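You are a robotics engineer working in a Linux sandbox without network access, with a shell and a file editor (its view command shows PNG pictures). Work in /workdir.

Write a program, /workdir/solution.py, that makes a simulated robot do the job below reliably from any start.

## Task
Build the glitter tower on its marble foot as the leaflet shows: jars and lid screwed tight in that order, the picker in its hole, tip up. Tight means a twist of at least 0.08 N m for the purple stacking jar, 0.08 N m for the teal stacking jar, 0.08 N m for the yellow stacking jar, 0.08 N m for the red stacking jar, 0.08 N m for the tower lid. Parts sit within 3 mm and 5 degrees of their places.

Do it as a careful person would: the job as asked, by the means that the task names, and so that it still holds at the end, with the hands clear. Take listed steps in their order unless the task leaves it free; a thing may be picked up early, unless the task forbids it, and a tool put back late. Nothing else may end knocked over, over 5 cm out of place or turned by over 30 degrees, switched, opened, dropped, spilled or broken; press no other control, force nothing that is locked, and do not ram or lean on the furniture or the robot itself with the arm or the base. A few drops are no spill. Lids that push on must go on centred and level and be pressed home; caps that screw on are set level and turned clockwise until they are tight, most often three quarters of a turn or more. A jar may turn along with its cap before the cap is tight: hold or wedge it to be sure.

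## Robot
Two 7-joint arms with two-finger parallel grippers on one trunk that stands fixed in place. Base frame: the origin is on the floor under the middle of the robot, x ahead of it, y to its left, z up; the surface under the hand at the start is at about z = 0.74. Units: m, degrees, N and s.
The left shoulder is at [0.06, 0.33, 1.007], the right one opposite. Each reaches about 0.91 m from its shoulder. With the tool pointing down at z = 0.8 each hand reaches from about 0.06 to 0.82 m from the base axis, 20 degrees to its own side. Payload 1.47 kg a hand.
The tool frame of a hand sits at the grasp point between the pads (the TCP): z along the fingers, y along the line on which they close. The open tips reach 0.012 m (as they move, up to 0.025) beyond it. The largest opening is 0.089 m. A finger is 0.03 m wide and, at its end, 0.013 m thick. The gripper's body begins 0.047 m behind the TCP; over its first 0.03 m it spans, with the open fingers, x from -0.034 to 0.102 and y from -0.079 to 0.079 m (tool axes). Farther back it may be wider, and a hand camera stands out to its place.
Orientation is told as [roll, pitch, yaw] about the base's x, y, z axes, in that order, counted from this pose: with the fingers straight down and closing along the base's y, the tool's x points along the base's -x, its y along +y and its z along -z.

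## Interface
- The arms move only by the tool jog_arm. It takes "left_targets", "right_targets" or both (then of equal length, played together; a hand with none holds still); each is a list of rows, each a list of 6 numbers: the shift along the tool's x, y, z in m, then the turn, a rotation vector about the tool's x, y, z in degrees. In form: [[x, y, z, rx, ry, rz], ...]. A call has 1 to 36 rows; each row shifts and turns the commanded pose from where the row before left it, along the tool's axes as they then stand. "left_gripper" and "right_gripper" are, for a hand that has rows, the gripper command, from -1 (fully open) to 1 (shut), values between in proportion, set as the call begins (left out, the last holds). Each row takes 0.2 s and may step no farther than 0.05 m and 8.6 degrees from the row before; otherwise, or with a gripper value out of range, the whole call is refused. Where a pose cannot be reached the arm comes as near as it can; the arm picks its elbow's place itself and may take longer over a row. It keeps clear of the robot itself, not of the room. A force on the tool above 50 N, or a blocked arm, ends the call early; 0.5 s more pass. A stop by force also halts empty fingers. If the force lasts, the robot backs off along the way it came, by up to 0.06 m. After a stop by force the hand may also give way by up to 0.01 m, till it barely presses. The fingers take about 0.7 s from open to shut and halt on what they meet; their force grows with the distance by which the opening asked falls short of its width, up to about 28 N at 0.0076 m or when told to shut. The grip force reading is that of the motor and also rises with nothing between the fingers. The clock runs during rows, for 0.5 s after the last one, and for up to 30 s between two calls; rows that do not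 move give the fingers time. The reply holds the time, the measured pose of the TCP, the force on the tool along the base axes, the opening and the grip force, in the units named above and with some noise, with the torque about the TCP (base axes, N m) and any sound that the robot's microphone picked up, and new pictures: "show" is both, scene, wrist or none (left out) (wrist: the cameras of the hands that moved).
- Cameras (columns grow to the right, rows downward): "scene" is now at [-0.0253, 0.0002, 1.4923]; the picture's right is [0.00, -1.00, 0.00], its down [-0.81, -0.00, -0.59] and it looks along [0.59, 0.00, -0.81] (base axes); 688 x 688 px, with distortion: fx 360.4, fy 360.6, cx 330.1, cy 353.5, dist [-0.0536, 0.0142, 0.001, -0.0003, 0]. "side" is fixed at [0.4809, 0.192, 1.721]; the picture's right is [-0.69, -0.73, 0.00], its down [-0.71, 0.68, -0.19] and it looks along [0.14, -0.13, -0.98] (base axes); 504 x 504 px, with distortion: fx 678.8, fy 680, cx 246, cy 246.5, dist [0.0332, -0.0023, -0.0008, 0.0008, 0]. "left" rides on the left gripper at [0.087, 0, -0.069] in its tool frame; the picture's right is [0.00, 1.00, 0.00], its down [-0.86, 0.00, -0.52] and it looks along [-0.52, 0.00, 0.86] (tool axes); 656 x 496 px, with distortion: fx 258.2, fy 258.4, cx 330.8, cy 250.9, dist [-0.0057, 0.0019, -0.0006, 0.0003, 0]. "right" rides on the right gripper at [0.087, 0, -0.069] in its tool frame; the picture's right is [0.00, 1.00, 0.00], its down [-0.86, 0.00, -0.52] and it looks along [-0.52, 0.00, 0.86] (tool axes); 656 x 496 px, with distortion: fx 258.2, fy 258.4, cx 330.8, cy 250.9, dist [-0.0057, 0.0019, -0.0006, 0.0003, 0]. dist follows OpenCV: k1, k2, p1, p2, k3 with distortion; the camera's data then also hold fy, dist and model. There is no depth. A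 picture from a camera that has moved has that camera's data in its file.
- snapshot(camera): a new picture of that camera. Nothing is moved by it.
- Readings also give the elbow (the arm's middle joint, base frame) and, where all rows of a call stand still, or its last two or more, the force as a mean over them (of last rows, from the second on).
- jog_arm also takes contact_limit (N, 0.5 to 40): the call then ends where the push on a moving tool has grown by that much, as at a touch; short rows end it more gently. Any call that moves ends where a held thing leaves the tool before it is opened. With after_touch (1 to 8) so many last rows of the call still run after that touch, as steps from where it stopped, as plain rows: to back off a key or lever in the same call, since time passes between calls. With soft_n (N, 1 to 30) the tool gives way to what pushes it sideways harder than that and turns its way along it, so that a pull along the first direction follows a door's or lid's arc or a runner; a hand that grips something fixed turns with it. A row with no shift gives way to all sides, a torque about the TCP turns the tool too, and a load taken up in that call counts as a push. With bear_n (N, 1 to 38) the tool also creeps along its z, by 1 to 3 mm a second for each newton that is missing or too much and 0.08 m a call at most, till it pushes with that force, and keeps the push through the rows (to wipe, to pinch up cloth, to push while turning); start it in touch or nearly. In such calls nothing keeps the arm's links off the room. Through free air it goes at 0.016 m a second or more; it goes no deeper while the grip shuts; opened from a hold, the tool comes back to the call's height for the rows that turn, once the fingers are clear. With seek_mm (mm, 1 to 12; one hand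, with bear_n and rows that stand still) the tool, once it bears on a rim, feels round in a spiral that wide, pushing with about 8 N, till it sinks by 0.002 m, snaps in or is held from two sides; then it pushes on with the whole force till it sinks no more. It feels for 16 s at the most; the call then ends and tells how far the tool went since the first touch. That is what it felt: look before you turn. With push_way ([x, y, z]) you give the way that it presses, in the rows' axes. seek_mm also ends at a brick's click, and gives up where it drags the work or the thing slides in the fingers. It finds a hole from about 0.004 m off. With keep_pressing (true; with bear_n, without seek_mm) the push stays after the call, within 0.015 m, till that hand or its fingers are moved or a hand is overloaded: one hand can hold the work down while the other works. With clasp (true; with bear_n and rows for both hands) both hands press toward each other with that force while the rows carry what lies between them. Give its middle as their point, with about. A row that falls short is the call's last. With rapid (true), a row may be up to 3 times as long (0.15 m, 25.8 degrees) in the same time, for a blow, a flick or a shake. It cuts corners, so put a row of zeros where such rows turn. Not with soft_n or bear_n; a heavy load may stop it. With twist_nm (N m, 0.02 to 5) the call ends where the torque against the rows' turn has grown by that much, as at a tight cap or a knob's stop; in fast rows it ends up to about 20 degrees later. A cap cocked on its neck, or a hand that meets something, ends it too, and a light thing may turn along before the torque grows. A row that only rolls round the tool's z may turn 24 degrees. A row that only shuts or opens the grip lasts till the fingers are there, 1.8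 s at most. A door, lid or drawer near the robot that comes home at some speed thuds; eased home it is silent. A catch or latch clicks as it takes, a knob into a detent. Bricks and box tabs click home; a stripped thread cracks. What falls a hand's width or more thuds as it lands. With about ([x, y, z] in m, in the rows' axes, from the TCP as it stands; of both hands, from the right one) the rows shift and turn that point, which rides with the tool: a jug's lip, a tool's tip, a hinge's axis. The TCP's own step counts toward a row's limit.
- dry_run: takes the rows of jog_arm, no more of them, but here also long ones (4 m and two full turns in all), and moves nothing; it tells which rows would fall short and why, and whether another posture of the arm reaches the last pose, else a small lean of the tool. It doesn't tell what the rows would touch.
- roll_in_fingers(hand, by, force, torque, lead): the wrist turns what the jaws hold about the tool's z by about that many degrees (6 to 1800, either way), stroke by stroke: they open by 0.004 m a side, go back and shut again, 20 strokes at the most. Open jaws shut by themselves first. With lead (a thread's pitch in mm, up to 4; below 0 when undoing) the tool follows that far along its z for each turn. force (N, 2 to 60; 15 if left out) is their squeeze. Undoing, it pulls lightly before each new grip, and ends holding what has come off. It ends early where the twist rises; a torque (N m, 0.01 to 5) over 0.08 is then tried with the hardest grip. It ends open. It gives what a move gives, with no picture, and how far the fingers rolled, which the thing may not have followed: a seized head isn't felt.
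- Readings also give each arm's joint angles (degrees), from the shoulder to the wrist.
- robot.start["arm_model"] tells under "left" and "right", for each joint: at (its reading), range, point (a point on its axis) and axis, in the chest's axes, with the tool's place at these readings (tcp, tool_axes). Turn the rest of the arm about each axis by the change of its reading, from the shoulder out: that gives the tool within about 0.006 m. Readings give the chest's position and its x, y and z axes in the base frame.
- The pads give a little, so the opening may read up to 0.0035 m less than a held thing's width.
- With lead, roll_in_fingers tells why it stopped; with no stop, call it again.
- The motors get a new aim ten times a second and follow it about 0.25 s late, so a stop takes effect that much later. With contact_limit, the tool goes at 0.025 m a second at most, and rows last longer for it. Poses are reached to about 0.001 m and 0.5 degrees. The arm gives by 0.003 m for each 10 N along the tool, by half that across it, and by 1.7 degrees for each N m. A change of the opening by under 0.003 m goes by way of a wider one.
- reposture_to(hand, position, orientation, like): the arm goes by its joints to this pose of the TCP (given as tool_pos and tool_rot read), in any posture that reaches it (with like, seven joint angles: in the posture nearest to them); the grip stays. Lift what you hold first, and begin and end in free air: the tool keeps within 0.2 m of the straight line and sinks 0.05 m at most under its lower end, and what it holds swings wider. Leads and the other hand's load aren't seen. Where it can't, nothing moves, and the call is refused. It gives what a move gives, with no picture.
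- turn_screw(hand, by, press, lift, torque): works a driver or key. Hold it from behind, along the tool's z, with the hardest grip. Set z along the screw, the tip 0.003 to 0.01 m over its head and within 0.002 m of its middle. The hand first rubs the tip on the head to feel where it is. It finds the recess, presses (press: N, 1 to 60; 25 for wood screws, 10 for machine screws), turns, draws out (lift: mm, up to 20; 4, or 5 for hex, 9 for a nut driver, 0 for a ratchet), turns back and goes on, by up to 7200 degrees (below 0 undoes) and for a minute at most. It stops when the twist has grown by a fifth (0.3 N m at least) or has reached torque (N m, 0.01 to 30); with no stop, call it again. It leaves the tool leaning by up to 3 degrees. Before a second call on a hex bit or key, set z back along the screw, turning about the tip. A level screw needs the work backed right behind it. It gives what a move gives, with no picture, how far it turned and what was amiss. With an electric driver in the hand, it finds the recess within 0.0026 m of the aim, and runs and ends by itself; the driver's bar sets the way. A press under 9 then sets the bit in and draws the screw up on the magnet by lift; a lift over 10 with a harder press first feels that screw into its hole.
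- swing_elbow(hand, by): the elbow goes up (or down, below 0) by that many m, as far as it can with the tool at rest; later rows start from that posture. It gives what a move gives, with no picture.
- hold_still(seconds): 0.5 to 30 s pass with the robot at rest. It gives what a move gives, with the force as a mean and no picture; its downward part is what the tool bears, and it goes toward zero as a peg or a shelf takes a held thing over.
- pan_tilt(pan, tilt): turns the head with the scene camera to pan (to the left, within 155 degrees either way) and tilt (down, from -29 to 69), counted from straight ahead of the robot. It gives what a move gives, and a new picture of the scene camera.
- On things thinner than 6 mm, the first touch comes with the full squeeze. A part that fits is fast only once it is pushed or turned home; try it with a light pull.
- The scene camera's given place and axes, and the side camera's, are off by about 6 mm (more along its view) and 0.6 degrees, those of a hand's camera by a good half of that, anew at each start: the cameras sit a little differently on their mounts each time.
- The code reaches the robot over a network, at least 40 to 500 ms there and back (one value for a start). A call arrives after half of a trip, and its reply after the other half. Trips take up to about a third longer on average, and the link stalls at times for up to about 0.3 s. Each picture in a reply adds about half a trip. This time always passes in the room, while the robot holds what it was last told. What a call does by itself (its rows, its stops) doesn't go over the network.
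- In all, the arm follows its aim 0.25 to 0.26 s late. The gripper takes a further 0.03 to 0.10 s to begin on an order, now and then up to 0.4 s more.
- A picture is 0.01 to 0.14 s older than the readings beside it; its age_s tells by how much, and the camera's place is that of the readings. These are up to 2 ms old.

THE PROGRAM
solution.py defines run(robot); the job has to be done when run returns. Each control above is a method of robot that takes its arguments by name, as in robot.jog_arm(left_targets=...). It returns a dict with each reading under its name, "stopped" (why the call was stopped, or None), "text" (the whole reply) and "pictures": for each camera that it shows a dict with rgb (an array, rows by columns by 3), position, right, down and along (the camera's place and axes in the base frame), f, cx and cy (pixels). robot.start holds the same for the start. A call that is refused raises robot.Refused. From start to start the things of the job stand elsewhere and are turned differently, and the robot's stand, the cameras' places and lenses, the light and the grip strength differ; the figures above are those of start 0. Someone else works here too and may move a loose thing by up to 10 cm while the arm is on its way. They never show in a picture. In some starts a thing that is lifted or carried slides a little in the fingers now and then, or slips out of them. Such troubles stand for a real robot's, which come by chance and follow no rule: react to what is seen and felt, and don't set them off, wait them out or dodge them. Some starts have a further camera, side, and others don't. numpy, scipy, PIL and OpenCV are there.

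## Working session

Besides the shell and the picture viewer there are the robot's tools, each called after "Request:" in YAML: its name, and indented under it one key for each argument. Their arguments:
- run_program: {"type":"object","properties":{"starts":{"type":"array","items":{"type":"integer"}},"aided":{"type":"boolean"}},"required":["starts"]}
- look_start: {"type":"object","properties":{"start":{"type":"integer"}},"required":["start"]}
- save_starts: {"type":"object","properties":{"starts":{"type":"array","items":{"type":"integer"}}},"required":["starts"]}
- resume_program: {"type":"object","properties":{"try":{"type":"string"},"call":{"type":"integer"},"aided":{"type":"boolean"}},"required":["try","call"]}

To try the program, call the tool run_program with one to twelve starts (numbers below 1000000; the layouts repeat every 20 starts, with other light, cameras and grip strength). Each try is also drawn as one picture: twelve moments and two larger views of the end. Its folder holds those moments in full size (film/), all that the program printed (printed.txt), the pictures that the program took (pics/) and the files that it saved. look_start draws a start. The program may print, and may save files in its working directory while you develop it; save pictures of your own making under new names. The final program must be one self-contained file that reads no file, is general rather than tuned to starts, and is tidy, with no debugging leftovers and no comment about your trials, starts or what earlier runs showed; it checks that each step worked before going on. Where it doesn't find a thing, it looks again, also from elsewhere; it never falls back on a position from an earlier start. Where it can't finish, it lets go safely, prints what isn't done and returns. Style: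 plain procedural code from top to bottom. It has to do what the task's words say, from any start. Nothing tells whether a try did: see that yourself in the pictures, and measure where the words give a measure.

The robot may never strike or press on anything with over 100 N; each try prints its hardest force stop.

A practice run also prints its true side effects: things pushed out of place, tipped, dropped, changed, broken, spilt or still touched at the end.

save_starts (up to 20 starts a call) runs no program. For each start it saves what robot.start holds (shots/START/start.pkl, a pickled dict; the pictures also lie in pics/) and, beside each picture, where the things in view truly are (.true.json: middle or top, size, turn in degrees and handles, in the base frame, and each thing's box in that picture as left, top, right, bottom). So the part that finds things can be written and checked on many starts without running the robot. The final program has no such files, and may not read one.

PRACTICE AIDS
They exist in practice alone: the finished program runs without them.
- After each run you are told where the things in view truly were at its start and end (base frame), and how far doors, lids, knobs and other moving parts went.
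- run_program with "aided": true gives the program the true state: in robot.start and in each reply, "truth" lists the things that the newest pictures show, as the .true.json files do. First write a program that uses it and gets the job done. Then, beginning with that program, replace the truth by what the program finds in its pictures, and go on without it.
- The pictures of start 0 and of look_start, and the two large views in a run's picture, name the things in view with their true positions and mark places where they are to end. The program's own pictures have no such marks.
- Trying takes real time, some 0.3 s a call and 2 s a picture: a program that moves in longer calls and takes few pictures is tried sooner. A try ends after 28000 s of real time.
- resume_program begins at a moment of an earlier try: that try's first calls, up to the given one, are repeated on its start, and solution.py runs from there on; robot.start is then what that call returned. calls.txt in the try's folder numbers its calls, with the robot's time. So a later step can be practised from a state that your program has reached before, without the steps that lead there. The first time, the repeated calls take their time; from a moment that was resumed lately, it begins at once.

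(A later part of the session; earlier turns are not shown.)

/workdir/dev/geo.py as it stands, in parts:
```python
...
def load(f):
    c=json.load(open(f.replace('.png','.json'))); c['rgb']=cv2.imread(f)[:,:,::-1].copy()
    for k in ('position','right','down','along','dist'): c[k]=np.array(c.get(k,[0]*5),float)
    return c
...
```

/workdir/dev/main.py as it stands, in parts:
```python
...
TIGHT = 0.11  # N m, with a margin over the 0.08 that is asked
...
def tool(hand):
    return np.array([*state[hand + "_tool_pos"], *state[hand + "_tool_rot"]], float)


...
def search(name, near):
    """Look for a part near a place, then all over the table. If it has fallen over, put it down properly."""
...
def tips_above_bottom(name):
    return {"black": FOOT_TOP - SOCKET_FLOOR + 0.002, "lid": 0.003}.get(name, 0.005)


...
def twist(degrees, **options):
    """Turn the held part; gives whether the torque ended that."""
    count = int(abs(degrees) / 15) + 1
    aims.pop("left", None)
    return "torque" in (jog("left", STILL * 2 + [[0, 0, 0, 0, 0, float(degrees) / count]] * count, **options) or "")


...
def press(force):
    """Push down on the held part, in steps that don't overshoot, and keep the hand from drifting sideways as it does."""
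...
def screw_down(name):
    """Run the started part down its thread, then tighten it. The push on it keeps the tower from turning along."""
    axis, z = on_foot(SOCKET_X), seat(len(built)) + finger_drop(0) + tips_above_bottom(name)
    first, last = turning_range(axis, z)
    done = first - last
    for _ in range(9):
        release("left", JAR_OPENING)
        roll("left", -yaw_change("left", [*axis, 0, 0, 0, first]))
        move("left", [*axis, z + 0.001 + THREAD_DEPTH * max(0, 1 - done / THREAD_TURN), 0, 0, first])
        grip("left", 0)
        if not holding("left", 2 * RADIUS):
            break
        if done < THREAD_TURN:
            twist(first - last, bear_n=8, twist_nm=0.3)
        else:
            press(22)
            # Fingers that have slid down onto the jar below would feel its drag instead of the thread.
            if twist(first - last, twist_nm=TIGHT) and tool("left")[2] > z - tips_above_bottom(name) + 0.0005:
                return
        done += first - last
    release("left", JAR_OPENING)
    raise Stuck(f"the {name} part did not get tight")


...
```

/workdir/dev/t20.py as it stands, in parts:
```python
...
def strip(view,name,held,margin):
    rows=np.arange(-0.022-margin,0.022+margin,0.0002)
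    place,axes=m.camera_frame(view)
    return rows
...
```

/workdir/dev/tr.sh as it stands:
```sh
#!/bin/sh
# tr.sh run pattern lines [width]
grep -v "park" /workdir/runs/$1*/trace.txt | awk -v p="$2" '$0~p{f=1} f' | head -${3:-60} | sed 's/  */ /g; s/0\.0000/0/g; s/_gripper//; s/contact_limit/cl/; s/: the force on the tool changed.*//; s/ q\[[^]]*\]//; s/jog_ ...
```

Request:
run_program:
  starts: [40,41,42,43,44,45,46,47,48,49,50,51]

```text
start 40: the program ran to its end; ended at 571 s after 326 calls; force stops 0; side effects: none; picture: runs/029_start40/film.png
truly, at the start (base frame, m): marble foot middle [0.586, 0.036, 0.751], turned 107.0 degrees; black stacking jar middle [0.666, -0.049, 0.756], turned 24.0 degrees; gem picker middle [0.56, -0.111, 0.758], turned -147.0 degrees; purple stacking jar middle [0.574, 0.21, 0.756], turned -135.0 degrees; teal stacking jar middle [0.463, -0.042, 0.756], turned -117.0 degrees; yellow stacking jar middle [0.672, 0.194, 0.756], turned -79.0 degrees; red stacking jar middle [0.409, 0.018, 0.756], turned -154.0 degrees; tower lid middle [0.825, 0.184, 0.747], turned 106.0 degrees; picker rest middle [0.555, -0.103, 0.749], turned -147.0 degrees
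truly, at the end (base frame, m): marble foot middle [0.587, 0.036, 0.751], turned 108.0 degrees; black stacking jar middle [0.593, 0.016, 0.769], turned -22.0 degrees; gem picker middle [0.574, 0.075, 0.802], turned 107.0 degrees; purple stacking jar middle [0.593, 0.016, 0.795], turned -1.0 degrees; teal stacking jar middle [0.593, 0.016, 0.821], turned 60.0 degrees; yellow stacking jar middle [0.593, 0.016, 0.848], turned 63.0 degrees; red stacking jar middle [0.593, 0.016, 0.874], turned 25.0 degrees; tower lid middle [0.593, 0.016, 0.891], turned -128.0 degrees
Done: the tower is screwed together and the picker stands in its hole.
cpu 724 36 built 6

start 41: the program ran to its end; ended at 555 s after 319 calls; force stops 0; side effects: none; picture: runs/029_start41/film.png
truly, at the start (base frame, m): marble foot middle [0.651, 0.267, 0.751], turned -94.0 degrees; black stacking jar middle [0.628, 0.108, 0.756], turned -130.0 degrees; gem picker middle [0.574, -0.018, 0.758], turned -135.0 degrees; purple stacking jar middle [0.804, 0.311, 0.756], turned 145.0 degrees; teal stacking jar middle [0.66, 0.029, 0.756], turned -38.0 degrees; yellow stacking jar middle [0.832, 0.212, 0.756], turned 3.0 degrees; red stacking jar middle [0.442, 0.024, 0.756], turned 85.0 degrees; tower lid middle [0.514, 0.181, 0.747], turned -93.0 degrees; picker rest middle [0.567, -0.011, 0.749], turned -135.0 degrees
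truly, at the end (base frame, m): marble foot middle [0.653, 0.267, 0.751], turned -95.0 degrees; black stacking jar middle [0.655, 0.287, 0.769], turned -136.0 degrees; gem picker middle [0.648, 0.226, 0.802], turned -93.0 degrees; purple stacking jar middle [0.655, 0.287, 0.795], turned -61.0 degrees; teal stacking jar middle [0.655, 0.287, 0.821], turned 148.0 degrees; yellow stacking jar middle [0.655, 0.287, 0.848], turned 139.0 degrees; red stacking jar middle [0.655, 0.287, 0.874], turned -61.0 degrees; tower lid middle [0.655, 0.287, 0.891], turned 104.0 degrees
Done: the tower is screwed together and the picker stands in its hole.
cpu 693 31 built 6

start 42: the program ran to its end; ended at 567 s after 351 calls; force stops 0; side effects: none; picture: runs/029_start42/film.png
truly, at the start (base frame, m): marble foot middle [0.583, -0.011, 0.751], turned -171.0 degrees; black stacking jar middle [0.405, 0.012, 0.756], turned -11.0 degrees; gem picker middle [0.436, -0.172, 0.758], turned -143.0 degrees; purple stacking jar middle [0.645, 0.106, 0.756], turned -44.0 degrees; teal stacking jar middle [0.565, -0.168, 0.756], turned 34.0 degrees; yellow stacking jar middle [0.518, 0.146, 0.756], turned 74.0 degrees; red stacking jar middle [0.651, -0.138, 0.756], turned -95.0 degrees; tower lid middle [0.708, 0.147, 0.747], turned -173.0 degrees; picker rest middle [0.43, -0.164, 0.749], turned -143.0 degrees
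truly, at the end (base frame, m): marble foot middle [0.585, -0.011, 0.751], turned -172.0 degrees; black stacking jar middle [0.606, -0.009, 0.769], turned -38.0 degrees; gem picker middle [0.544, -0.018, 0.802], turned -171.0 degrees; purple stacking jar middle [0.606, -0.009, 0.795], turned 137.0 degrees; teal stacking jar middle [0.606, -0.009, 0.821], turned -162.0 degrees; yellow stacking jar middle [0.606, -0.009, 0.848], turned -137.0 degrees; red stacking jar middle [0.606, -0.009, 0.874], turned 97.0 degrees; tower lid middle [0.606, -0.009, 0.891], turned 14.0 degrees
Done: the tower is screwed together and the picker stands in its hole.
cpu 728 34 built 6

start 43: the program ran to its end; ended at 562 s after 326 calls; force stops 0; side effects: none; picture: runs/029_start43/film.png
truly, at the start (base frame, m): marble foot middle [0.56, 0.029, 0.751], turned 128.0 degrees; black stacking jar middle [0.757, 0.073, 0.756], turned -124.0 degrees; gem picker middle [0.489, -0.119, 0.758], turned -126.0 degrees; purple stacking jar middle [0.743, 0.334, 0.756], turned -78.0 degrees; teal stacking jar middle [0.465, 0.156, 0.756], turned -28.0 degrees; yellow stacking jar middle [0.648, -0.04, 0.756], turned 118.0 degrees; red stacking jar middle [0.39, -0.075, 0.756], turned -58.0 degrees; tower lid middle [0.7, 0.124, 0.747], turned 104.0 degrees; picker rest middle [0.481, -0.114, 0.749], turned -126.0 degrees
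truly, at the end (base frame, m): marble foot middle [0.56, 0.028, 0.751], turned 128.0 degrees; black stacking jar middle [0.573, 0.012, 0.769], turned 51.0 degrees; gem picker middle [0.534, 0.062, 0.802], turned 115.0 degrees; purple stacking jar middle [0.573, 0.012, 0.795], turned -101.0 degrees; teal stacking jar middle [0.573, 0.012, 0.821], turned -20.0 degrees; yellow stacking jar middle [0.573, 0.012, 0.848], turned 131.0 degrees; red stacking jar middle [0.573, 0.012, 0.874], turned 47.0 degrees; tower lid middle [0.573, 0.012, 0.891], turned 125.0 degrees
Done: the tower is screwed together and the picker stands in its hole.
cpu 704 31 built 6

start 44: the program ran to its end; ended at 603 s after 364 calls; force stops 0; side effects: none; picture: runs/029_start44/film.png
truly, at the start (base frame, m): marble foot middle [0.734, 0.197, 0.751], turned -152.0 degrees; black stacking jar middle [0.789, 0.077, 0.756], turned -141.0 degrees; gem picker middle [0.58, -0.048, 0.758], turned -135.0 degrees; purple stacking jar middle [0.572, 0.215, 0.756], turned 116.0 degrees; teal stacking jar middle [0.597, -0.173, 0.756], turned 71.0 degrees; yellow stacking jar middle [0.67, 0.058, 0.756], turned 129.0 degrees; red stacking jar middle [0.724, -0.099, 0.756], turned 73.0 degrees; tower lid middle [0.832, 0.264, 0.747], turned -105.0 degrees; picker rest middle [0.573, -0.041, 0.749], turned -135.0 degrees
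truly, at the end (base frame, m): marble foot middle [0.698, 0.201, 0.751], turned -146.0 degrees; black stacking jar middle [0.715, 0.212, 0.769], turned -163.0 degrees; gem picker middle [0.663, 0.177, 0.802], turned -146.0 degrees; purple stacking jar middle [0.715, 0.212, 0.795], turned -102.0 degrees; teal stacking jar middle [0.715, 0.212, 0.821], turned -99.0 degrees; yellow stacking jar middle [0.715, 0.212, 0.848], turned -51.0 degrees; red stacking jar middle [0.715, 0.212, 0.874], turned -95.0 degrees; tower lid middle [0.715, 0.212, 0.891], turned 66.0 degrees
truly, parts that move: light switch rocker turns from -7 (shut) to 7 (open) degrees: 7 at the start, 7 to 7 on the way, 7 at the end
Done: the tower is screwed together and the picker stands in its hole.
cpu 766 44 built 6

start 45: the program ran to its end; ended at 600 s after 342 calls; force stops 0; side effects: none; picture: runs/029_start45/film.png
truly, at the start (base frame, m): marble foot middle [0.715, 0.271, 0.751], turned -1.0 degrees; black stacking jar middle [0.689, 0.123, 0.756], turned 50.0 degrees; gem picker middle [0.475, -0.053, 0.758], turned -155.0 degrees; purple stacking jar middle [0.537, 0.011, 0.756], turned 151.0 degrees; teal stacking jar middle [0.589, 0.067, 0.756], turned -179.0 degrees; yellow stacking jar middle [0.805, 0.032, 0.756], turned 129.0 degrees; red stacking jar middle [0.598, -0.075, 0.756], turned -45.0 degrees; tower lid middle [0.853, 0.244, 0.747], turned -152.0 degrees; picker rest middle [0.471, -0.045, 0.749], turned -155.0 degrees
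truly, at the end (base frame, m): marble foot middle [0.716, 0.271, 0.751], turned -1.0 degrees; black stacking jar middle [0.696, 0.272, 0.769], turned 7.0 degrees; gem picker middle [0.757, 0.27, 0.802], turned -1.0 degrees; purple stacking jar middle [0.696, 0.272, 0.795], turned -41.0 degrees; teal stacking jar middle [0.696, 0.272, 0.821], turned -16.0 degrees; yellow stacking jar middle [0.696, 0.272, 0.848], turned -76.0 degrees; red stacking jar middle [0.696, 0.272, 0.874], turned 132.0 degrees; tower lid middle [0.696, 0.272, 0.891], turned 1.0 degrees
Done: the tower is screwed together and the picker stands in its hole.
cpu 788 35 built 6

start 46: the program ran to its end; ended at 618 s after 387 calls; force stops 0; side effects: none; picture: runs/029_start46/film.png
truly, at the start (base frame, m): marble foot middle [0.632, 0.073, 0.751], turned 110.0 degrees; black stacking jar middle [0.671, -0.054, 0.756], turned -149.0 degrees; gem picker middle [0.548, -0.123, 0.758], turned -116.0 degrees; purple stacking jar middle [0.512, 0.012, 0.756], turned 101.0 degrees; teal stacking jar middle [0.442, 0.05, 0.756], turned 154.0 degrees; yellow stacking jar middle [0.818, 0.195, 0.756], turned -79.0 degrees; red stacking jar middle [0.727, 0.17, 0.756], turned -124.0 degrees; tower lid middle [0.795, 0.119, 0.747], turned -57.0 degrees; picker rest middle [0.539, -0.119, 0.749], turned -116.0 degrees; glitter tower leaflet middle [0.813, -0.138, 0.873], turned -135.0 degrees
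truly, at the end (base frame, m): marble foot middle [0.632, 0.073, 0.751], turned 109.0 degrees; black stacking jar middle [0.639, 0.054, 0.769], turned -158.0 degrees; gem picker middle [0.618, 0.112, 0.802], turned 110.0 degrees; purple stacking jar middle [0.639, 0.054, 0.795], turned -36.0 degrees; teal stacking jar middle [0.639, 0.054, 0.821], turned -46.0 degrees; yellow stacking jar middle [0.639, 0.054, 0.848], turned 64.0 degrees; red stacking jar middle [0.639, 0.054, 0.874], turned 28.0 degrees; tower lid middle [0.639, 0.054, 0.891], turned 110.0 degrees
Done: the tower is screwed together and the picker stands in its hole.
cpu 834 47 built 6

start 47: the program ran to its end; ended at 478 s after 288 calls; force stops 0; side effects: none; picture: runs/029_start47/film.png
truly, at the start (base frame, m): marble foot middle [0.657, 0.129, 0.751], turned 0.0 degrees; black stacking jar middle [0.644, -0.046, 0.756], turned -151.0 degrees; gem picker middle [0.463, -0.074, 0.758], turned -126.0 degrees; purple stacking jar middle [0.67, 0.28, 0.756], turned 119.0 degrees; teal stacking jar middle [0.478, 0.12, 0.756], turned 24.0 degrees; yellow stacking jar middle [0.535, 0.214, 0.756], turned -52.0 degrees; red stacking jar middle [0.695, 0.015, 0.756], turned -129.0 degrees; tower lid middle [0.766, 0.25, 0.747], turned -7.0 degrees; picker rest middle [0.456, -0.069, 0.749], turned -126.0 degrees
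truly, at the end (base frame, m): marble foot middle [0.658, 0.129, 0.751], turned 0.0 degrees; black stacking jar middle [0.639, 0.129, 0.769], turned 142.0 degrees; gem picker middle [0.7, 0.129, 0.802], turned 1.0 degrees; purple stacking jar middle [0.639, 0.129, 0.795], turned -106.0 degrees; teal stacking jar middle [0.639, 0.129, 0.821], turned -176.0 degrees; yellow stacking jar middle [0.639, 0.129, 0.848], turned 106.0 degrees; red stacking jar middle [0.639, 0.129, 0.874], turned 71.0 degrees; tower lid middle [0.639, 0.129, 0.891], turned 158.0 degrees
Done: the tower is screwed together and the picker stands in its hole.
cpu 617 26 built 6

start 48: the program ran to its end; ended at 641 s after 331 calls; force stops 0; side effects: none; picture: runs/029_start48/film.png
truly, at the start (base frame, m): marble foot middle [0.523, 0.085, 0.751], turned 128.0 degrees; black stacking jar middle [0.657, 0.19, 0.756], turned 51.0 degrees; gem picker middle [0.504, -0.094, 0.758], turned -152.0 degrees; purple stacking jar middle [0.675, 0.106, 0.756], turned -46.0 degrees; teal stacking jar middle [0.419, -0.132, 0.756], turned -177.0 degrees; yellow stacking jar middle [0.706, 0.28, 0.756], turned -146.0 degrees; red stacking jar middle [0.758, 0.172, 0.756], turned -114.0 degrees; tower lid middle [0.649, 0.015, 0.747], turned -124.0 degrees; glitter tower leaflet middle [0.777, -0.188, 0.873], turned -121.0 degrees; picker rest middle [0.5, -0.086, 0.749], turned -152.0 degrees; light switch rocker middle [0.695, -0.554, 1.193], turned to 7.0 degrees (shut -7.0, open 7.0)
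truly, at the end (base frame, m): marble foot middle [0.524, 0.084, 0.751], turned 128.0 degrees; black stacking jar middle [0.537, 0.069, 0.769], turned -10.0 degrees; gem picker middle [0.498, 0.118, 0.802], turned 119.0 degrees; purple stacking jar middle [0.537, 0.069, 0.795], turned 69.0 degrees; teal stacking jar middle [0.537, 0.069, 0.821], turned -24.0 degrees; yellow stacking jar middle [0.537, 0.069, 0.848], turned -34.0 degrees; red stacking jar middle [0.537, 0.069, 0.874], turned 42.0 degrees; tower lid middle [0.537, 0.069, 0.891], turned 22.0 degrees
truly, parts that move: light switch rocker turns from -7 (shut) to 7 (open) degrees: 7 at the start, 7 to 7 on the way, 7 at the end
Done: the tower is screwed together and the picker stands in its hole.
cpu 818 30 built 6

start 49: the program ran to its end; ended at 590 s after 325 calls; force stops 0; side effects: none; picture: runs/029_start49/film.png
truly, at the start (base frame, m): marble foot middle [0.59, 0.069, 0.751], turned -20.0 degrees; black stacking jar middle [0.709, -0.04, 0.756], turned -50.0 degrees; gem picker middle [0.538, -0.083, 0.758], turned -96.0 degrees; purple stacking jar middle [0.411, 0.009, 0.756], turned 176.0 degrees; teal stacking jar middle [0.664, 0.165, 0.756], turned -61.0 degrees; yellow stacking jar middle [0.695, -0.144, 0.756], turned -25.0 degrees; red stacking jar middle [0.736, 0.116, 0.756], turned -26.0 degrees; tower lid middle [0.782, 0.006, 0.747], turned 22.0 degrees; picker rest middle [0.528, -0.082, 0.749], turned -96.0 degrees
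truly, at the end (base frame, m): marble foot middle [0.591, 0.068, 0.751], turned -19.0 degrees; black stacking jar middle [0.572, 0.075, 0.769], turned -65.0 degrees; gem picker middle [0.63, 0.054, 0.802], turned -18.0 degrees; purple stacking jar middle [0.572, 0.075, 0.795], turned -7.0 degrees; teal stacking jar middle [0.572, 0.075, 0.821], turned 87.0 degrees; yellow stacking jar middle [0.572, 0.075, 0.848], turned 148.0 degrees; red stacking jar middle [0.572, 0.075, 0.874], turned 137.0 degrees; tower lid middle [0.572, 0.075, 0.891], turned 169.0 degrees
truly, parts that move: light switch rocker turns from -7 (shut) to 7 (open) degrees: 7 at the start, 7 to 7 on the way, 7 at the end
Done: the tower is screwed together and the picker stands in its hole.
cpu 765 35 built 6

start 50: the program ran to its end; ended at 564 s after 357 calls; force stops 0; side effects: none; picture: runs/029_start50/film.png
truly, at the start (base frame, m): marble foot middle [0.683, 0.142, 0.751], turned -57.0 degrees; black stacking jar middle [0.505, 0.151, 0.756], turned 120.0 degrees; gem picker middle [0.581, 0.028, 0.758], turned -168.0 degrees; purple stacking jar middle [0.819, 0.264, 0.756], turned -176.0 degrees; teal stacking jar middle [0.761, 0.21, 0.756], turned 67.0 degrees; yellow stacking jar middle [0.704, 0.397, 0.756], turned -49.0 degrees; red stacking jar middle [0.62, 0.29, 0.756], turned 111.0 degrees; tower lid middle [0.716, 0.273, 0.747], turned -138.0 degrees; picker rest middle [0.579, 0.037, 0.749], turned -168.0 degrees; glitter tower leaflet middle [0.853, -0.085, 0.873], turned -132.0 degrees
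truly, at the end (base frame, m): marble foot middle [0.684, 0.142, 0.751], turned -57.0 degrees; black stacking jar middle [0.674, 0.159, 0.769], turned 98.0 degrees; gem picker middle [0.707, 0.106, 0.802], turned -57.0 degrees; purple stacking jar middle [0.674, 0.159, 0.795], turned -36.0 degrees; teal stacking jar middle [0.674, 0.159, 0.821], turned -114.0 degrees; yellow stacking jar middle [0.674, 0.159, 0.848], turned 88.0 degrees; red stacking jar middle [0.674, 0.159, 0.874], turned -89.0 degrees; tower lid middle [0.674, 0.159, 0.891], turned 32.0 degrees
Done: the tower is screwed together and the picker stands in its hole.
cpu 758 41 built 6

start 51: the program ran to its end; ended at 513 s after 307 calls; force stops 0; side effects: none; picture: runs/029_start51/film.png
truly, at the start (base frame, m): marble foot middle [0.667, 0.06, 0.751], turned -5.0 degrees; black stacking jar middle [0.541, 0.131, 0.756], turned -50.0 degrees; gem picker middle [0.563, -0.095, 0.758], turned -138.0 degrees; purple stacking jar middle [0.565, 0.237, 0.756], turned -140.0 degrees; teal stacking jar middle [0.432, 0.014, 0.756], turned 136.0 degrees; yellow stacking jar middle [0.616, -0.044, 0.756], turned -31.0 degrees; red stacking jar middle [0.485, 0.179, 0.756], turned -8.0 degrees; tower lid middle [0.68, 0.252, 0.747], turned 87.0 degrees; picker rest middle [0.557, -0.088, 0.749], turned -138.0 degrees; glitter tower leaflet middle [0.819, -0.113, 0.873], turned -134.0 degrees; light switch rocker middle [0.695, -0.483, 1.193], turned to 7.0 degrees (shut -7.0, open 7.0)
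truly, at the end (base frame, m): marble foot middle [0.65, 0.067, 0.751], turned -9.0 degrees; black stacking jar middle [0.629, 0.07, 0.769], turned -80.0 degrees; gem picker middle [0.691, 0.06, 0.802], turned -9.0 degrees; purple stacking jar middle [0.629, 0.07, 0.795], turned -2.0 degrees; teal stacking jar middle [0.629, 0.07, 0.821], turned -48.0 degrees; yellow stacking jar middle [0.629, 0.07, 0.848], turned -169.0 degrees; red stacking jar middle [0.629, 0.07, 0.874], turned 157.0 degrees; tower lid middle [0.629, 0.07, 0.891], turned -113.0 degrees
truly, parts that move: light switch rocker turns from -7 (shut) to 7 (open) degrees: 7 at the start, 7 to 7 on the way, 7 at the end
Done: the tower is screwed together and the picker stands in its hole.
cpu 662 30 built 6
```

```bash
cd /workdir; cat dev/strokes.py; python3 dev/strokes.py 029 2>&1 | head -70
```

```text
import re,sys,glob,numpy as np
for p in sys.argv[1:]:
  for f in sorted(glob.glob('/workdir/runs/'+p+'/trace.txt')):
    print('==',f.split('/')[-2]); name=None; prev=None; axis=None; out=''
    for l in open(f):
        m=re.search(r'> add_level (\w+)',l)
        if m:
            if out: print(out)
            name=m.group(1); out=name[:3]+':'
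        if 'stand_picker' in l: break
        m=re.search(r'fit_round \{\.\.\} (\w+) .* -> \(\[([\d.-]+) ([\d.-]+)',l)
        if m and m.group(1)!=name: axis=np.array([float(m.group(2)),float(m.group(3))])
        m=re.search(r'jog_ l n(\d+) (\[.*?\]) r(\[.*?\]) F(\[.*?\]) T(\[.*?\]) w([\d.-]+)',l)
        if not m: continue
        pos,rot,F,T=(np.array(eval(m.group(i))) for i in (2,3,4,5))
        if name and name!='black' and 'twist_nm' in l:
            d=(pos[:2]-axis)*1000
            out+=' | dz%.1f d(%.1f,%.1f) F%.0f/%.0f T%.2f%s'%((pos[2]-prev[2])*1000,*d,np.hypot(*F[:2]),F[2],np.hypot(*T[:2]),' STOP%d'%((rot[2]-prot[2])*-1%360) if 'torque' in l.split('!!')[-1] and '!!' in l else '')
        prev=pos; prot=rot
    print(out)
```

```bash
cd /workdir; sh dev/tr.sh 029_start40 "> screw_down teal" 60 230 | sed 's/^[^:]*txt://' | cut -c1-250
```

```text
 250.8 #148 > screw_down teal
 250.8 #149 l n4 [0.5931,0.0165,0.8372] r[0.0,0.1,9.6] F[-0.1,0.3,-0.1] w0.0391 g22.9 {'bear_n': 1}
 252.3 #150 l n3 [0.5931,0.0165,0.8371] r[0.0,0.1,9.6] F[-0.4,0.2,-0.6] w0.0583 g0.2 {'left': -0.3}
 253.8 #151 l n14 [0.5927,0.0168,0.8353] r[-0.3,0.0,-80.5] F[0.1,-0.1,1.1] w0.058 g0.1 
 257.2 #152 l n1 [0.5933,0.0163,0.8373] r[-0.2,0.0,-80.8] F[0.1,0.2,0.4] w0.0583 g0.1 
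 258.1 #153 l n3 [0.5933,0.0161,0.8373] r[0.0,-0.1,-80.5] F[0.7,-0.2,1.3] w0.0394 g23.9 {'left': 1.0}
 259.8 #154 l n21 [0.5934,0.016,0.8348] r[0.1,-0.2,9.9] F[-2.2,2.6,8.5] w0.0394 g23.9 {'bear_n': 8, 'twist_nm': 0.3}
 264.6 #155 l n4 [0.5929,0.016,0.835] r[0.0,-0.2,9.7] F[-0.6,0.3,-0.1] w0.0394 g23.7 {'bear_n': 1}
 266.1 #156 l n3 [0.5929,0.016,0.835] r[0.0,-0.2,9.7] F[-0.9,0.8,-0.3] w0.0585 g0.1 {'left': -0.3}
 267.6 #157 l n14 [0.592,0.0161,0.8348] r[-0.1,0.2,-80.7] F[-0.7,-0.2,0.1] w0.0585 g0.1 
 271.2 #158 l n1 [0.5922,0.0165,0.8361] r[0.0,0.2,-80.7] F[-0.1,-0.5,0.6] w0.0585 g0.0 
 272.1 #159 l n3 [0.5922,0.0165,0.836] r[0.0,0.2,-80.7] F[0.0,0.3,0.5] w0.0391 g23.7 {'left': 1.0}
 273.6 #159 > press 22
 273.6 #160 l n5 [0.5937,0.0162,0.836] r[-0.3,0.0,-80.8] F[-5.7,2.9,12.5] w0.0391 g24.1 
 275.2 #161 l n5 [0.5934,0.0164,0.836] r[0.0,-0.3,-80.7] F[-3.0,3.0,16.2] w0.0391 g23.9 
 276.9 #162 l n5 [0.5933,0.0164,0.8359] r[0.1,-0.4,-80.7] F[-4.4,2.5,18.2] w0.0391 g23.9 
 278.6 #163 l n5 [0.5932,0.0162,0.8359] r[0.3,-0.5,-80.7] F[-2.7,3.9,19.8] w0.0391 g23.9 
 280.3 #164 l n5 [0.5932,0.0162,0.836] r[0.3,-0.6,-80.7] F[-2.4,2.0,19.6] w0.0391 g23.8 
 281.9 #165 l n5 [0.5933,0.0162,0.8359] r[0.3,-0.6,-80.7] F[-3.3,2.7,20.6] w0.0391 g23.9 
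 283.6 #165 < press None
 283.6 #166 l n21 [0.5934,0.0158,0.8361] r[0.1,-0.5,-84.5] F[-1.9,-0.3,1.9] w0.0391 g24.0 {'twist_nm': 0.11} !! stopped in row 4 (left hand): the torque grew by the amount asked; the commanded pose is now the measured one
 285.0 #166 < screw_down None
 285.0 #167 l n4 [0.5933,0.016,0.8362] r[0.3,-0.5,-84.5] F[-0.6,0.8,0.8] w0.0391 g23.4 {'bear_n': 1}
 286.4 #168 l n3 [0.5941,0.0162,0.836] r[0.3,-0.5,-84.5] F[0.3,-0.2,0.2] w0.0585 g0.0 {'left': -0.3}
 288.1 #168 > check_top
 288.1 #169 l n3 [0.5931,0.0148,0.9074] r[0.3,-0.1,-84.5] F[-0.4,0.1,0.6] w0.0585 g0.1 
 289.4 #170 snap {'camera': 'left'}
 289.4 #170 = fit_round {..} teal [0.5928 0.0161] 0.8054 0.6000 -> [0.5927 0.0161 -0]
 289.4 #170 = find_axis {..} -> True
 289.4 #170 < check_top None
 289.4 #170 < add_level None
 289.4 #170 > add_level yellow
 289.4 #170 = grasp_pose left yellow (0) 3 -> ([0.6701 0.1956 0.7690 0 0 293],0.0304)
 289.4 #170 > take left yellow [0.6701 0.1956 0.7690 0 0 293]
 289.4 #171 l n7 [0.6689,0.1956,0.8924] r[-0.3,0.2,-67.2] F[0.6,-0.1,1.4] w0.058 g0.0 {'left': -0.3}
 291.8 #172 l n3 [0.6702,0.1967,0.8137] r[-0.1,0.1,-67.2] F[-0.1,-0.2,-0.2] w0.0584 g0.0 
 293.2 #173 snap {'camera': 'left'}
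 293.2 #173 = observe lid[0.7159 0.2753 -0] yellow[0.6713 0.1940 -0]
 293.2 #174 l n1 [0.6719,0.1938,0.8037] r[0.0,0.1,-67.2] F[-1.0,0.1,-0.3] w0.0584 g0.1 
 294.8 #175 snap {'camera': 'left'}
 294.8 #175 = fit_round {..} yellow [0.6713 0.1940 0.7690 0 0 293] 0.7400 -> [0.6714 0.1939 -0]
 294.8 #176 l n9 [0.6712,0.1947,0.769] r[0.0,0.1,-67.2] F[-1.2,0.5,-0.5] w0.0584 g0.1 {'cl': 6}
 297.6 #177 l n3 [0.6707,0.1943,0.7687] r[0.0,0.1,-67.7] F[-1.2,0.4,0.7] w0.0394 g23.3 {'left': 1.0}
 299.3 #177 < take [-0.0007 0 0.0287]
 299.3 #177 > set_on yellow [-0.0007 0 0.0287]
 299.3 #178 snap {'camera': 'left'}
 299.3 #178 > carry left [0.5927 0.0161 0.9161 0 0 279]
 299.3 #179 l n2 [0.6706,0.1947,0.8201] r[-0.1,0.2,-67.7] F[0.6,0.1,-1.2] w0.0394 g24.2 
 300.8 #180 l n5 [0.6201,0.0792,0.8206] r[0.0,-0.1,-76.0] F[0.3,0.4,-0.6] w0.0394 g24.2 
 302.5 #180 < carry None
 302.5 #181 l n3 [0.6201,0.0804,0.8924] r[0.0,-0.1,-76.0] F[0.7,0.7,-0.4] w0.0394 g23.4 
 303.7 #182 l n3 [0.5933,0.017,0.9159] r[0.1,0.0,-80.3] F[0.4,0.3,-1.0] w0.0394 g23.5 
 305.2 #183 snap {'camera': 'left'}
 305.2 #183 = has_slid {..} {..} -> False
 305.2 #183 = fit_round {..} teal [0.5927 0.0161] 0.8054 0.6000 -> [0.5927 0.0164 -0]
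 305.2 #183 = find_axis {..} -> True
 305.2 #184 l n8 [0.5924,0.0178,0.8715] r[0.0,0.0,-80.3] F[0.3,0.1,-0.6] w0.0394 g23.6 {'cl': 5}
 307.9 #185 snap {'camera': 'left'}
 307.9 #185 = has_slid {..} {..} -> False
 307.9 #185 > feel_in [0.5926 0.0170 0.8711 0 0 279] 0.0013 0.8571 3 <function set_on.<locals>.<lambda> at 0x7f46cd7a3c40>
```

```bash
cd /workdir; cat > dev/summ.py <<'EOF'
import re,sys,glob,numpy as np
# per run: the tightening stop of each joint (degrees turned in that stroke), sounds, recoveries
for p in sys.argv[1:]:
  for f in sorted(glob.glob('/workdir/runs/'+p+'*/trace.txt'),key=lambda f:int(f.split('start')[-1].split('/')[0])):
    L=open(f).read().split('\n'); name=None; out=[]; prev=None; ev=[]
    for l in L:
        m=re.search(r'> add_level (\w+)',l)
        if m: name=m.group(1)
        if '> stand_picker' in l: name='picker'
        m=re.search(r'jog_ l n(\d+) (\[.*?\]) r(\[.*?\]) F(\[.*?\]) T(\[.*?\])',l)
        if m:
            rot,F=eval(m.group(3)),eval(m.group(4))
            if "'twist_nm': 0.11" in l:
                out.append('%s:%s/%dN'%(name[:3],'%d'%((prev[0][2]-rot[2])%360) if 'torque grew' in l else 'free',prev[1][2]))
            prev=(rot,F)
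        for key in ('> search','> tumble','> bring_near','> relay','REFUSED','> put_aside'):
            if key in l: ev.append((l.split(key)[1].split() or [''])[0 if key!='> put_aside' else 1].join([key.strip('> ')+':','']))
        if '!!' in l:
            t=l.split('!!')[1]
            if 'left the tool' in t or 'slip' in t or 'leaves' in t: ev.append('SLIP@'+str(name))
            if re.search('sound|thud|crack|click|heard',t): ev.append('SOUND(%s)'%t[-60:])
        if 'has_slid' in l and 'True' in l: ev.append('SLID@'+name)
        if 'sinks_by_thread' in l and 'False' in l: ev.append('nothread@'+name)
    print(f.split('/')[-2],' '.join(out),'|',' '.join(ev))
EOF
python3 dev/summ.py 029; cat runs/029_start4*/trace.txt | grep '!!' | sed 's/.*!!//; s/[0-9.]\+/N/g' | sort | uniq -c | sort -rn | head
```

```text
029_start40 pur:5/21N tea:3/20N yel:8/22N red:8/22N lid:9/22N | bring_near:black put_aside:black bring_near:lid put_aside:lid
029_start41 pur:8/21N tea:7/21N yel:8/20N red:4/20N lid:6/18N | bring_near:purple put_aside:purple bring_near:yellow put_aside:yellow
029_start42 pur:8/20N tea:9/21N yel:8/20N red:8/20N lid:8/21N | search:red bring_near:red put_aside:red search:purple SLIP@lid put_aside:lid search:lid
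029_start43 pur:5/20N tea:6/20N yel:3/20N red:7/21N lid:146/15N lid:2/21N | bring_near:black put_aside:black SLIP@None search:black
029_start44 pur:6/21N tea:8/21N yel:5/21N red:6/20N lid:8/20N | bring_near:black put_aside:black bring_near:teal put_aside:teal bring_near:red put_aside:red bring_near:lid put_aside:lid
029_start45 pur:10/22N tea:6/20N yel:8/20N red:7/21N lid:32/15N lid:3/21N | bring_near:yellow put_aside:yellow bring_near:lid put_aside:lid SLID@purple put_aside:purple
029_start46 pur:5/20N tea:8/20N yel:7/21N red:10/20N lid:9/20N | bring_near:black put_aside:black bring_near:yellow put_aside:yellow bring_near:lid put_aside:lid SLID@black put_aside:black search:foot SLID@red put_aside:red
029_start47 pur:3/20N tea:10/20N yel:8/20N red:5/21N lid:7/20N | 
029_start48 pur:6/20N tea:6/20N yel:5/20N red:8/21N lid:9/17N lid:5/17N lid:27/17N lid:2/20N | bring_near:red put_aside:red
029_start49 pur:1/21N tea:5/21N yel:9/20N red:7/20N lid:6/20N | bring_near:black put_aside:black bring_near:yellow put_aside:yellow bring_near:lid put_aside:lid
029_start50 pur:6/20N tea:7/20N yel:8/19N red:8/21N lid:7/20N | bring_near:purple bring_near:purple bring_near:purple put_aside:purple SLID@teal put_aside:teal SLID@teal put_aside:teal
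029_start51 pur:6/20N tea:3/20N yel:5/21N red:7/21N lid:6/20N | 
    110  stopped in row N (left hand): the force on the tool changed by as much as was asked; the commanded pose now lies on the row's line, as far along as the tool got
     55  stopped in row N (left hand): the torque grew by the amount asked; the commanded pose is now the measured one
      2  stopped in row N (left hand): the held thing left the tool; the commanded pose is now the measured one
```

```bash
cd /workdir; sh dev/tr.sh 029_start48 "> screw_down lid" 62 200 | sed 's/^[^:]*txt://' | cut -c1-170
```

```text
 475.4 #246 > screw_down lid
 475.4 #247 l n4 [0.5361,0.067,0.9106] r[0.1,-0.1,11.4] F[0.3,-0.3,2.8] w0.0396 g27.5 {'bear_n': 1}
 477.1 #248 l n3 [0.5354,0.0675,0.9101] r[0.1,0.0,11.4] F[0.9,-0.9,-0.7] w0.0576 g0.1 {'left': -0.3}
 478.7 #249 l n14 [0.5359,0.0677,0.91] r[-0.3,-0.1,-78.7] F[0.4,-0.1,-0.1] w0.0576 g0.0 
 482.3 #250 l n1 [0.5373,0.068,0.9138] r[-0.2,-0.1,-79.0] F[-0.3,0.5,-0.1] w0.0576 g0.1 
 483.4 #251 l n3 [0.5373,0.0679,0.9138] r[-0.2,-0.1,-79.0] F[-1.0,-0.2,-0.4] w0.0398 g27.8 {'left': 1.0}
 485.2 #252 l n21 [0.5381,0.0677,0.9109] r[0.1,-0.3,11.2] F[-1.7,1.1,7.3] w0.0398 g27.6 {'bear_n': 8, 'twist_nm': 0.3}
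 490.3 #253 l n4 [0.5369,0.068,0.9111] r[0.0,-0.2,11.1] F[0.6,0.0,1.4] w0.0398 g27.4 {'bear_n': 1}
 491.9 #254 l n3 [0.5368,0.0678,0.9111] r[0.0,0.0,11.1] F[0.6,-0.8,0.1] w0.0577 g0.1 {'left': -0.3}
 493.6 #255 l n14 [0.5374,0.068,0.9107] r[-0.2,-0.1,-78.6] F[-0.3,0.0,-0.1] w0.0577 g0.0 
 497.2 #256 l n1 [0.5376,0.0678,0.9116] r[-0.2,-0.1,-78.8] F[-0.2,0.9,-0.7] w0.0577 g0.1 
 498.2 #257 l n3 [0.5375,0.0677,0.9118] r[-0.2,-0.1,-78.8] F[-0.4,0.0,-0.1] w0.0399 g27.7 {'left': 1.0}
 500.1 #257 > press 22
 500.1 #258 l n5 [0.5385,0.0662,0.9116] r[0.2,-0.4,-78.8] F[-1.5,0.6,10.2] w0.0399 g27.8 
 501.9 #259 l n5 [0.5383,0.0667,0.9108] r[0.3,-0.6,-78.8] F[-1.5,-0.3,14.7] w0.0399 g27.2 
 503.8 #260 l n5 [0.5387,0.0669,0.9101] r[0.4,-0.7,-78.8] F[-1.2,0.3,16.5] w0.0399 g27.7 
 505.6 #261 l n5 [0.5375,0.0673,0.9079] r[0.5,-0.7,-78.8] F[-0.6,0.0,17.2] w0.0396 g27.7 
 507.5 #261 < press None
 507.5 #262 l n21 [0.5371,0.0668,0.908] r[0.6,-0.7,-87.8] F[-1.0,-1.4,2.1] w0.0396 g27.1 {'twist_nm': 0.11} !! stopped in row 4 (left hand): the torque grew by the amount
 509.1 #263 l n4 [0.5372,0.067,0.908] r[0.6,-0.7,-87.8] F[0.5,0.2,0.0] w0.0396 g27.4 {'bear_n': 1}
 510.8 #264 l n3 [0.5375,0.067,0.908] r[0.6,-0.7,-87.8] F[-0.2,0.5,-0.4] w0.0578 g0.1 {'left': -0.3}
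 512.6 #265 l n1 [0.5376,0.0671,0.908] r[0.6,-0.7,-78.9] F[-0.9,-1.2,-0.2] w0.0578 g0.1 
 513.6 #266 l n1 [0.5373,0.0672,0.9111] r[0.1,-0.2,-78.9] F[-0.1,-0.1,0.4] w0.0578 g0.1 
 514.7 #267 l n3 [0.537,0.0674,0.9114] r[0.2,-0.2,-78.9] F[0.4,0.9,-0.8] w0.0394 g27.6 {'left': 1.0}
 516.5 #267 > press 22
 516.5 #268 l n5 [0.5382,0.0663,0.911] r[0.3,-0.5,-79.0] F[-2.4,1.0,11.4] w0.0394 g27.8 
 518.4 #269 l n5 [0.5384,0.0666,0.9107] r[0.6,-0.7,-79.0] F[-1.3,0.9,15.0] w0.0394 g28.1 
 520.2 #270 l n5 [0.5381,0.0663,0.9104] r[0.7,-0.8,-78.9] F[-1.8,1.9,17.6] w0.0394 g27.2 
 522.1 #271 l n5 [0.5371,0.0669,0.9087] r[0.8,-0.8,-79.0] F[-1.1,1.1,17.0] w0.0394 g28.0 
 524.0 #271 < press None
 524.0 #272 l n21 [0.537,0.0681,0.9073] r[0.4,-0.5,-84.3] F[-1.3,0.2,2.0] w0.0394 g27.4 {'twist_nm': 0.11} !! stopped in row 4 (left hand): the torque grew by the amount 
 525.6 #273 l n4 [0.5371,0.0681,0.9074] r[0.4,-0.4,-84.4] F[-0.5,0.3,0.3] w0.0394 g27.3 {'bear_n': 1}
 527.2 #274 l n3 [0.537,0.0681,0.9066] r[0.4,-0.5,-84.4] F[-0.8,-0.1,-0.3] w0.0577 g0.0 {'left': -0.3}
 528.8 #275 l n1 [0.537,0.0681,0.9066] r[0.4,-0.5,-78.8] F[0.5,0.0,0.7] w0.0577 g0.2 
 529.9 #276 l n1 [0.536,0.0674,0.9114] r[0.1,-0.1,-78.9] F[-0.2,0.5,-0.2] w0.0577 g0.0 
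 530.9 #277 l n3 [0.5364,0.0675,0.9117] r[0.2,-0.2,-78.8] F[-0.4,-0.3,0.7] w0.0395 g28.0 {'left': 1.0}
 532.6 #277 > press 22
 532.6 #278 l n5 [0.5379,0.0669,0.9114] r[0.2,-0.4,-78.8] F[-2.7,0.5,10.4] w0.0395 g27.9 
 534.4 #279 l n5 [0.5384,0.0666,0.9111] r[0.6,-0.6,-78.8] F[-1.5,1.2,15.0] w0.0395 g28.0 
 536.3 #280 l n5 [0.5372,0.067,0.9104] r[0.8,-0.8,-78.9] F[-0.1,-0.7,16.1] w0.0395 g28.1 
 538.1 #281 l n5 [0.5372,0.0673,0.9086] r[0.8,-0.8,-78.9] F[-1.7,-0.4,17.7] w0.0395 g28.2 
 540.0 #281 < press None
 540.0 #282 l n21 [0.5357,0.0677,0.9071] r[0.8,-0.1,-105.9] F[0.3,-0.8,0.7] w0.0395 g27.3 {'twist_nm': 0.11} !! stopped in row 5 (left hand): the torque grew by the amoun
 541.9 #283 l n4 [0.536,0.0677,0.9071] r[0.8,-0.1,-105.9] F[-0.7,0.7,0.8] w0.0395 g28.3 {'bear_n': 1}
 543.5 #284 l n3 [0.5367,0.0676,0.9063] r[0.8,-0.1,-105.9] F[0.0,0.4,1.0] w0.0577 g0.1 {'left': -0.3}
 545.1 #285 l n2 [0.5367,0.0673,0.9066] r[0.8,-0.6,-78.4] F[0.2,-0.1,-0.4] w0.0577 g0.1 
 546.4 #286 l n1 [0.536,0.0676,0.9122] r[0.4,0.0,-78.6] F[-0.2,-0.2,0.3] w0.0577 g0.0 
 547.4 #287 l n3 [0.5364,0.0676,0.9121] r[-0.1,0.0,-78.6] F[0.3,-0.3,0.0] w0.0397 g27.5 {'left': 1.0}
 549.1 #287 > press 22
 549.1 #288 l n5 [0.5374,0.0665,0.9119] r[0.0,-0.2,-78.6] F[-1.3,1.1,9.8] w0.0397 g27.9 
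 550.9 #289 l n5 [0.5385,0.0662,0.9114] r[0.4,-0.5,-78.6] F[-1.7,0.3,15.4] w0.0397 g28.0 
 552.8 #290 l n5 [0.5378,0.0668,0.9115] r[0.6,-0.7,-78.7] F[-0.9,-0.4,18.5] w0.0397 g27.7 
 554.6 #291 l n5 [0.5373,0.0667,0.9114] r[0.7,-0.7,-78.6] F[-0.3,0.2,19.6] w0.0397 g27.5 
 556.5 #292 l n5 [0.5365,0.0673,0.911] r[0.8,-0.7,-78.6] F[-0.5,-1.3,18.3] w0.0397 g27.6 
 558.3 #293 l n5 [0.5365,0.0674,0.9099] r[0.9,-0.8,-78.7] F[-0.1,0.9,20.0] w0.0397 g27.6 
 560.2 #293 < press None
 560.2 #294 l n21 [0.537,0.0685,0.91] r[0.6,-0.8,-81.6] F[0.0,0.0,1.9] w0.0397 g27.2 {'twist_nm': 0.11} !! stopped in row 4 (left hand): the torque grew by the amount ask
 561.7 #294 < screw_down None
 561.7 #295 l n4 [0.5368,0.068,0.91] r[0.7,-0.8,-81.7] F[0.4,-0.2,0.0] w0.0397 g27.3 {'bear_n': 1}
 563.4 #296 l n3 [0.5368,0.0681,0.9099] r[0.7,-0.8,-81.7] F[0.2,0.6,0.4] w0.0585 g0.1 {'left': -0.3}
 565.0 #296 > check_top
 565.0 #297 l n2 [0.5369,0.067,0.9671] r[0.1,-0.2,-81.7] F[0.4,0.0,-0.5] w0.0585 g0.0 
```

```bash
cd /workdir; python3 - <<'EOF'
p='dev/main.py'; s=open(p).read()
def rep(a,b,n=1):
    global s
    assert s.count(a)==n, (s.count(a), a)
    s=s.replace(a,b)
rep('''    done = first - last
    for _ in range(9):''','''    done, push = first - last, 17 if name == "lid" else 22
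    for _ in range(10):''')
rep('''            press(22)
            # Fingers that have slid down onto the jar below would feel its drag instead of the thread.
            if twist(first - last, twist_nm=TIGHT) and tool("left")[2] > z - tips_above_bottom(name) + 0.0005:
                return
''','''            press(push)
            tight = twist(first - last, twist_nm=TIGHT)
            # Fingers that have slid down onto the jar below would feel its drag instead of the thread.
            slid = tool("left")[2] < z - tips_above_bottom(name) + 0.0005
            if tight and not slid:
                return
            push = np.clip(push + (-3 if slid else 2), 13, 24)
''')
open(p,'w').write(s)
EOF
head -50 dev/lay.py; ls runs/029_start40 | head -30; ls shots | head -40 | tr '\n' ' '; head -c 600 runs/029_start40/printed.txt
```

```text
import json,glob,pickle
for s in range(20):
    T={}
    seen={}
    for f in sorted(glob.glob(f'shots/{s}/pics/*.true.json')):
        for t in json.load(open(f))['things']:
            T[t['name']]=t; seen.setdefault(t['name'],[]).append(f.split('_')[1].split('.')[0][:2])
    S=pickle.load(open(f'shots/{s}/start.pkl','rb'))
    print('---',s,list(S['pictures']),S['left_tool_pos'],S['left_tool_rot'],S['right_tool_pos'],S['right_tool_rot'],S['head pan, tilt'])
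    for n,t in T.items():
        print('   ',n,t['centre'],t.get('size'),t.get('yaw'),t.get('tilt'),t.get('foot_top_z'),','.join(seen[n]))
calls.txt
film
film.png
pics
printed.txt
room.png
solution.py
state_118.pkl
state_170.pkl
state_210.pkl
state_252.pkl
state_29.pkl
state_293.pkl
state_57.pkl
state_77.pkl
trace.txt
0 1 10 11 12 13 14 15 16 17 18 19 2 3 4 5 6 7 8 9 Done: the tower is screwed together and the picker stands in its hole.
cpu 724 36 built 6
```

```bash
cd /workdir; cat > dev/lay2.py <<'EOF'
import json,glob,pickle,numpy as np,cv2
L=[]
for s in range(20):
    T={}
    for f in sorted(glob.glob(f'shots/{s}/pics/*.true.json')):
        for t in json.load(open(f))['things']: T[t['name']]=t
    L.append(T)
pickle.dump(L,open('dev/layouts.pkl','wb'))
im=np.full((900,1100,3),255,np.uint8)
P=lambda x,y:(int((0.6-y)*1000),int((1.1-x)*1000))
col={'marble foot':(0,0,0),'gem picker':(0,140,255),'glitter tower leaflet':(255,0,0),'tower lid':(255,0,255)}
for s,T in enumerate(L):
    for n,t in T.items():
        c=t['centre']
        if 'switch' in n or 'rest' in n: continue
        k=col.get(n,(0,160,0) if 'stacking' in n else (170,170,170))
        cv2.circle(im,P(*c[:2]),5,k,-1)
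        if n in('marble foot','glitter tower leaflet','gem picker'):
            cv2.putText(im,str(s),P(c[0],c[1]-0.008),0,0.4,k)
            a=np.radians(t['yaw']+(90 if n=='gem picker' else 0)); h={'marble foot':0.02,'gem picker':0.04}.get(n,0.15)
            cv2.line(im,P(c[0]-h*np.cos(a)*(n=='glitter tower leaflet'),c[1]-h*np.sin(a)*(n=='glitter tower leaflet')),P(c[0]+h*np.cos(a),c[1]+h*np.sin(a)),k)
for r in (680,760,820): cv2.circle(im,P(0.06,0.33),r,(0,0,255))
for r in (720,): cv2.circle(im,P(0.06,-0.33),r,(255,160,0))
cv2.imwrite('v/lay.png',im)
print(sorted({n for T in L for n in T}))
for T in L:
    names=[n for n in T if 'stacking' in n or n=='tower lid']
    xy=np.array([T[n]['centre'][:2] for n in names]); D=np.linalg.norm(xy[:,None]-xy,axis=2)+np.eye(len(xy))
    print(len(names),'%.3f'%D.min(),end='; ')
EOF
python3 dev/lay2.py
```

```text
['black stacking jar', 'gem picker', 'glitter tower leaflet', 'light switch rocker', 'marble foot', 'picker rest', 'purple stacking jar', 'red stacking jar', 'teal stacking jar', 'tower lid', 'yellow stacking jar']
6 0.081; 6 0.085; 6 0.075; 6 0.076; 6 0.121; 6 0.076; 6 0.079; 6 0.080; 6 0.086; 6 0.086; 6 0.077; 6 0.074; 6 0.114; 6 0.070; 6 0.088; 6 0.150; 6 0.115; 6 0.097; 6 0.074; 6 0.069; 
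```

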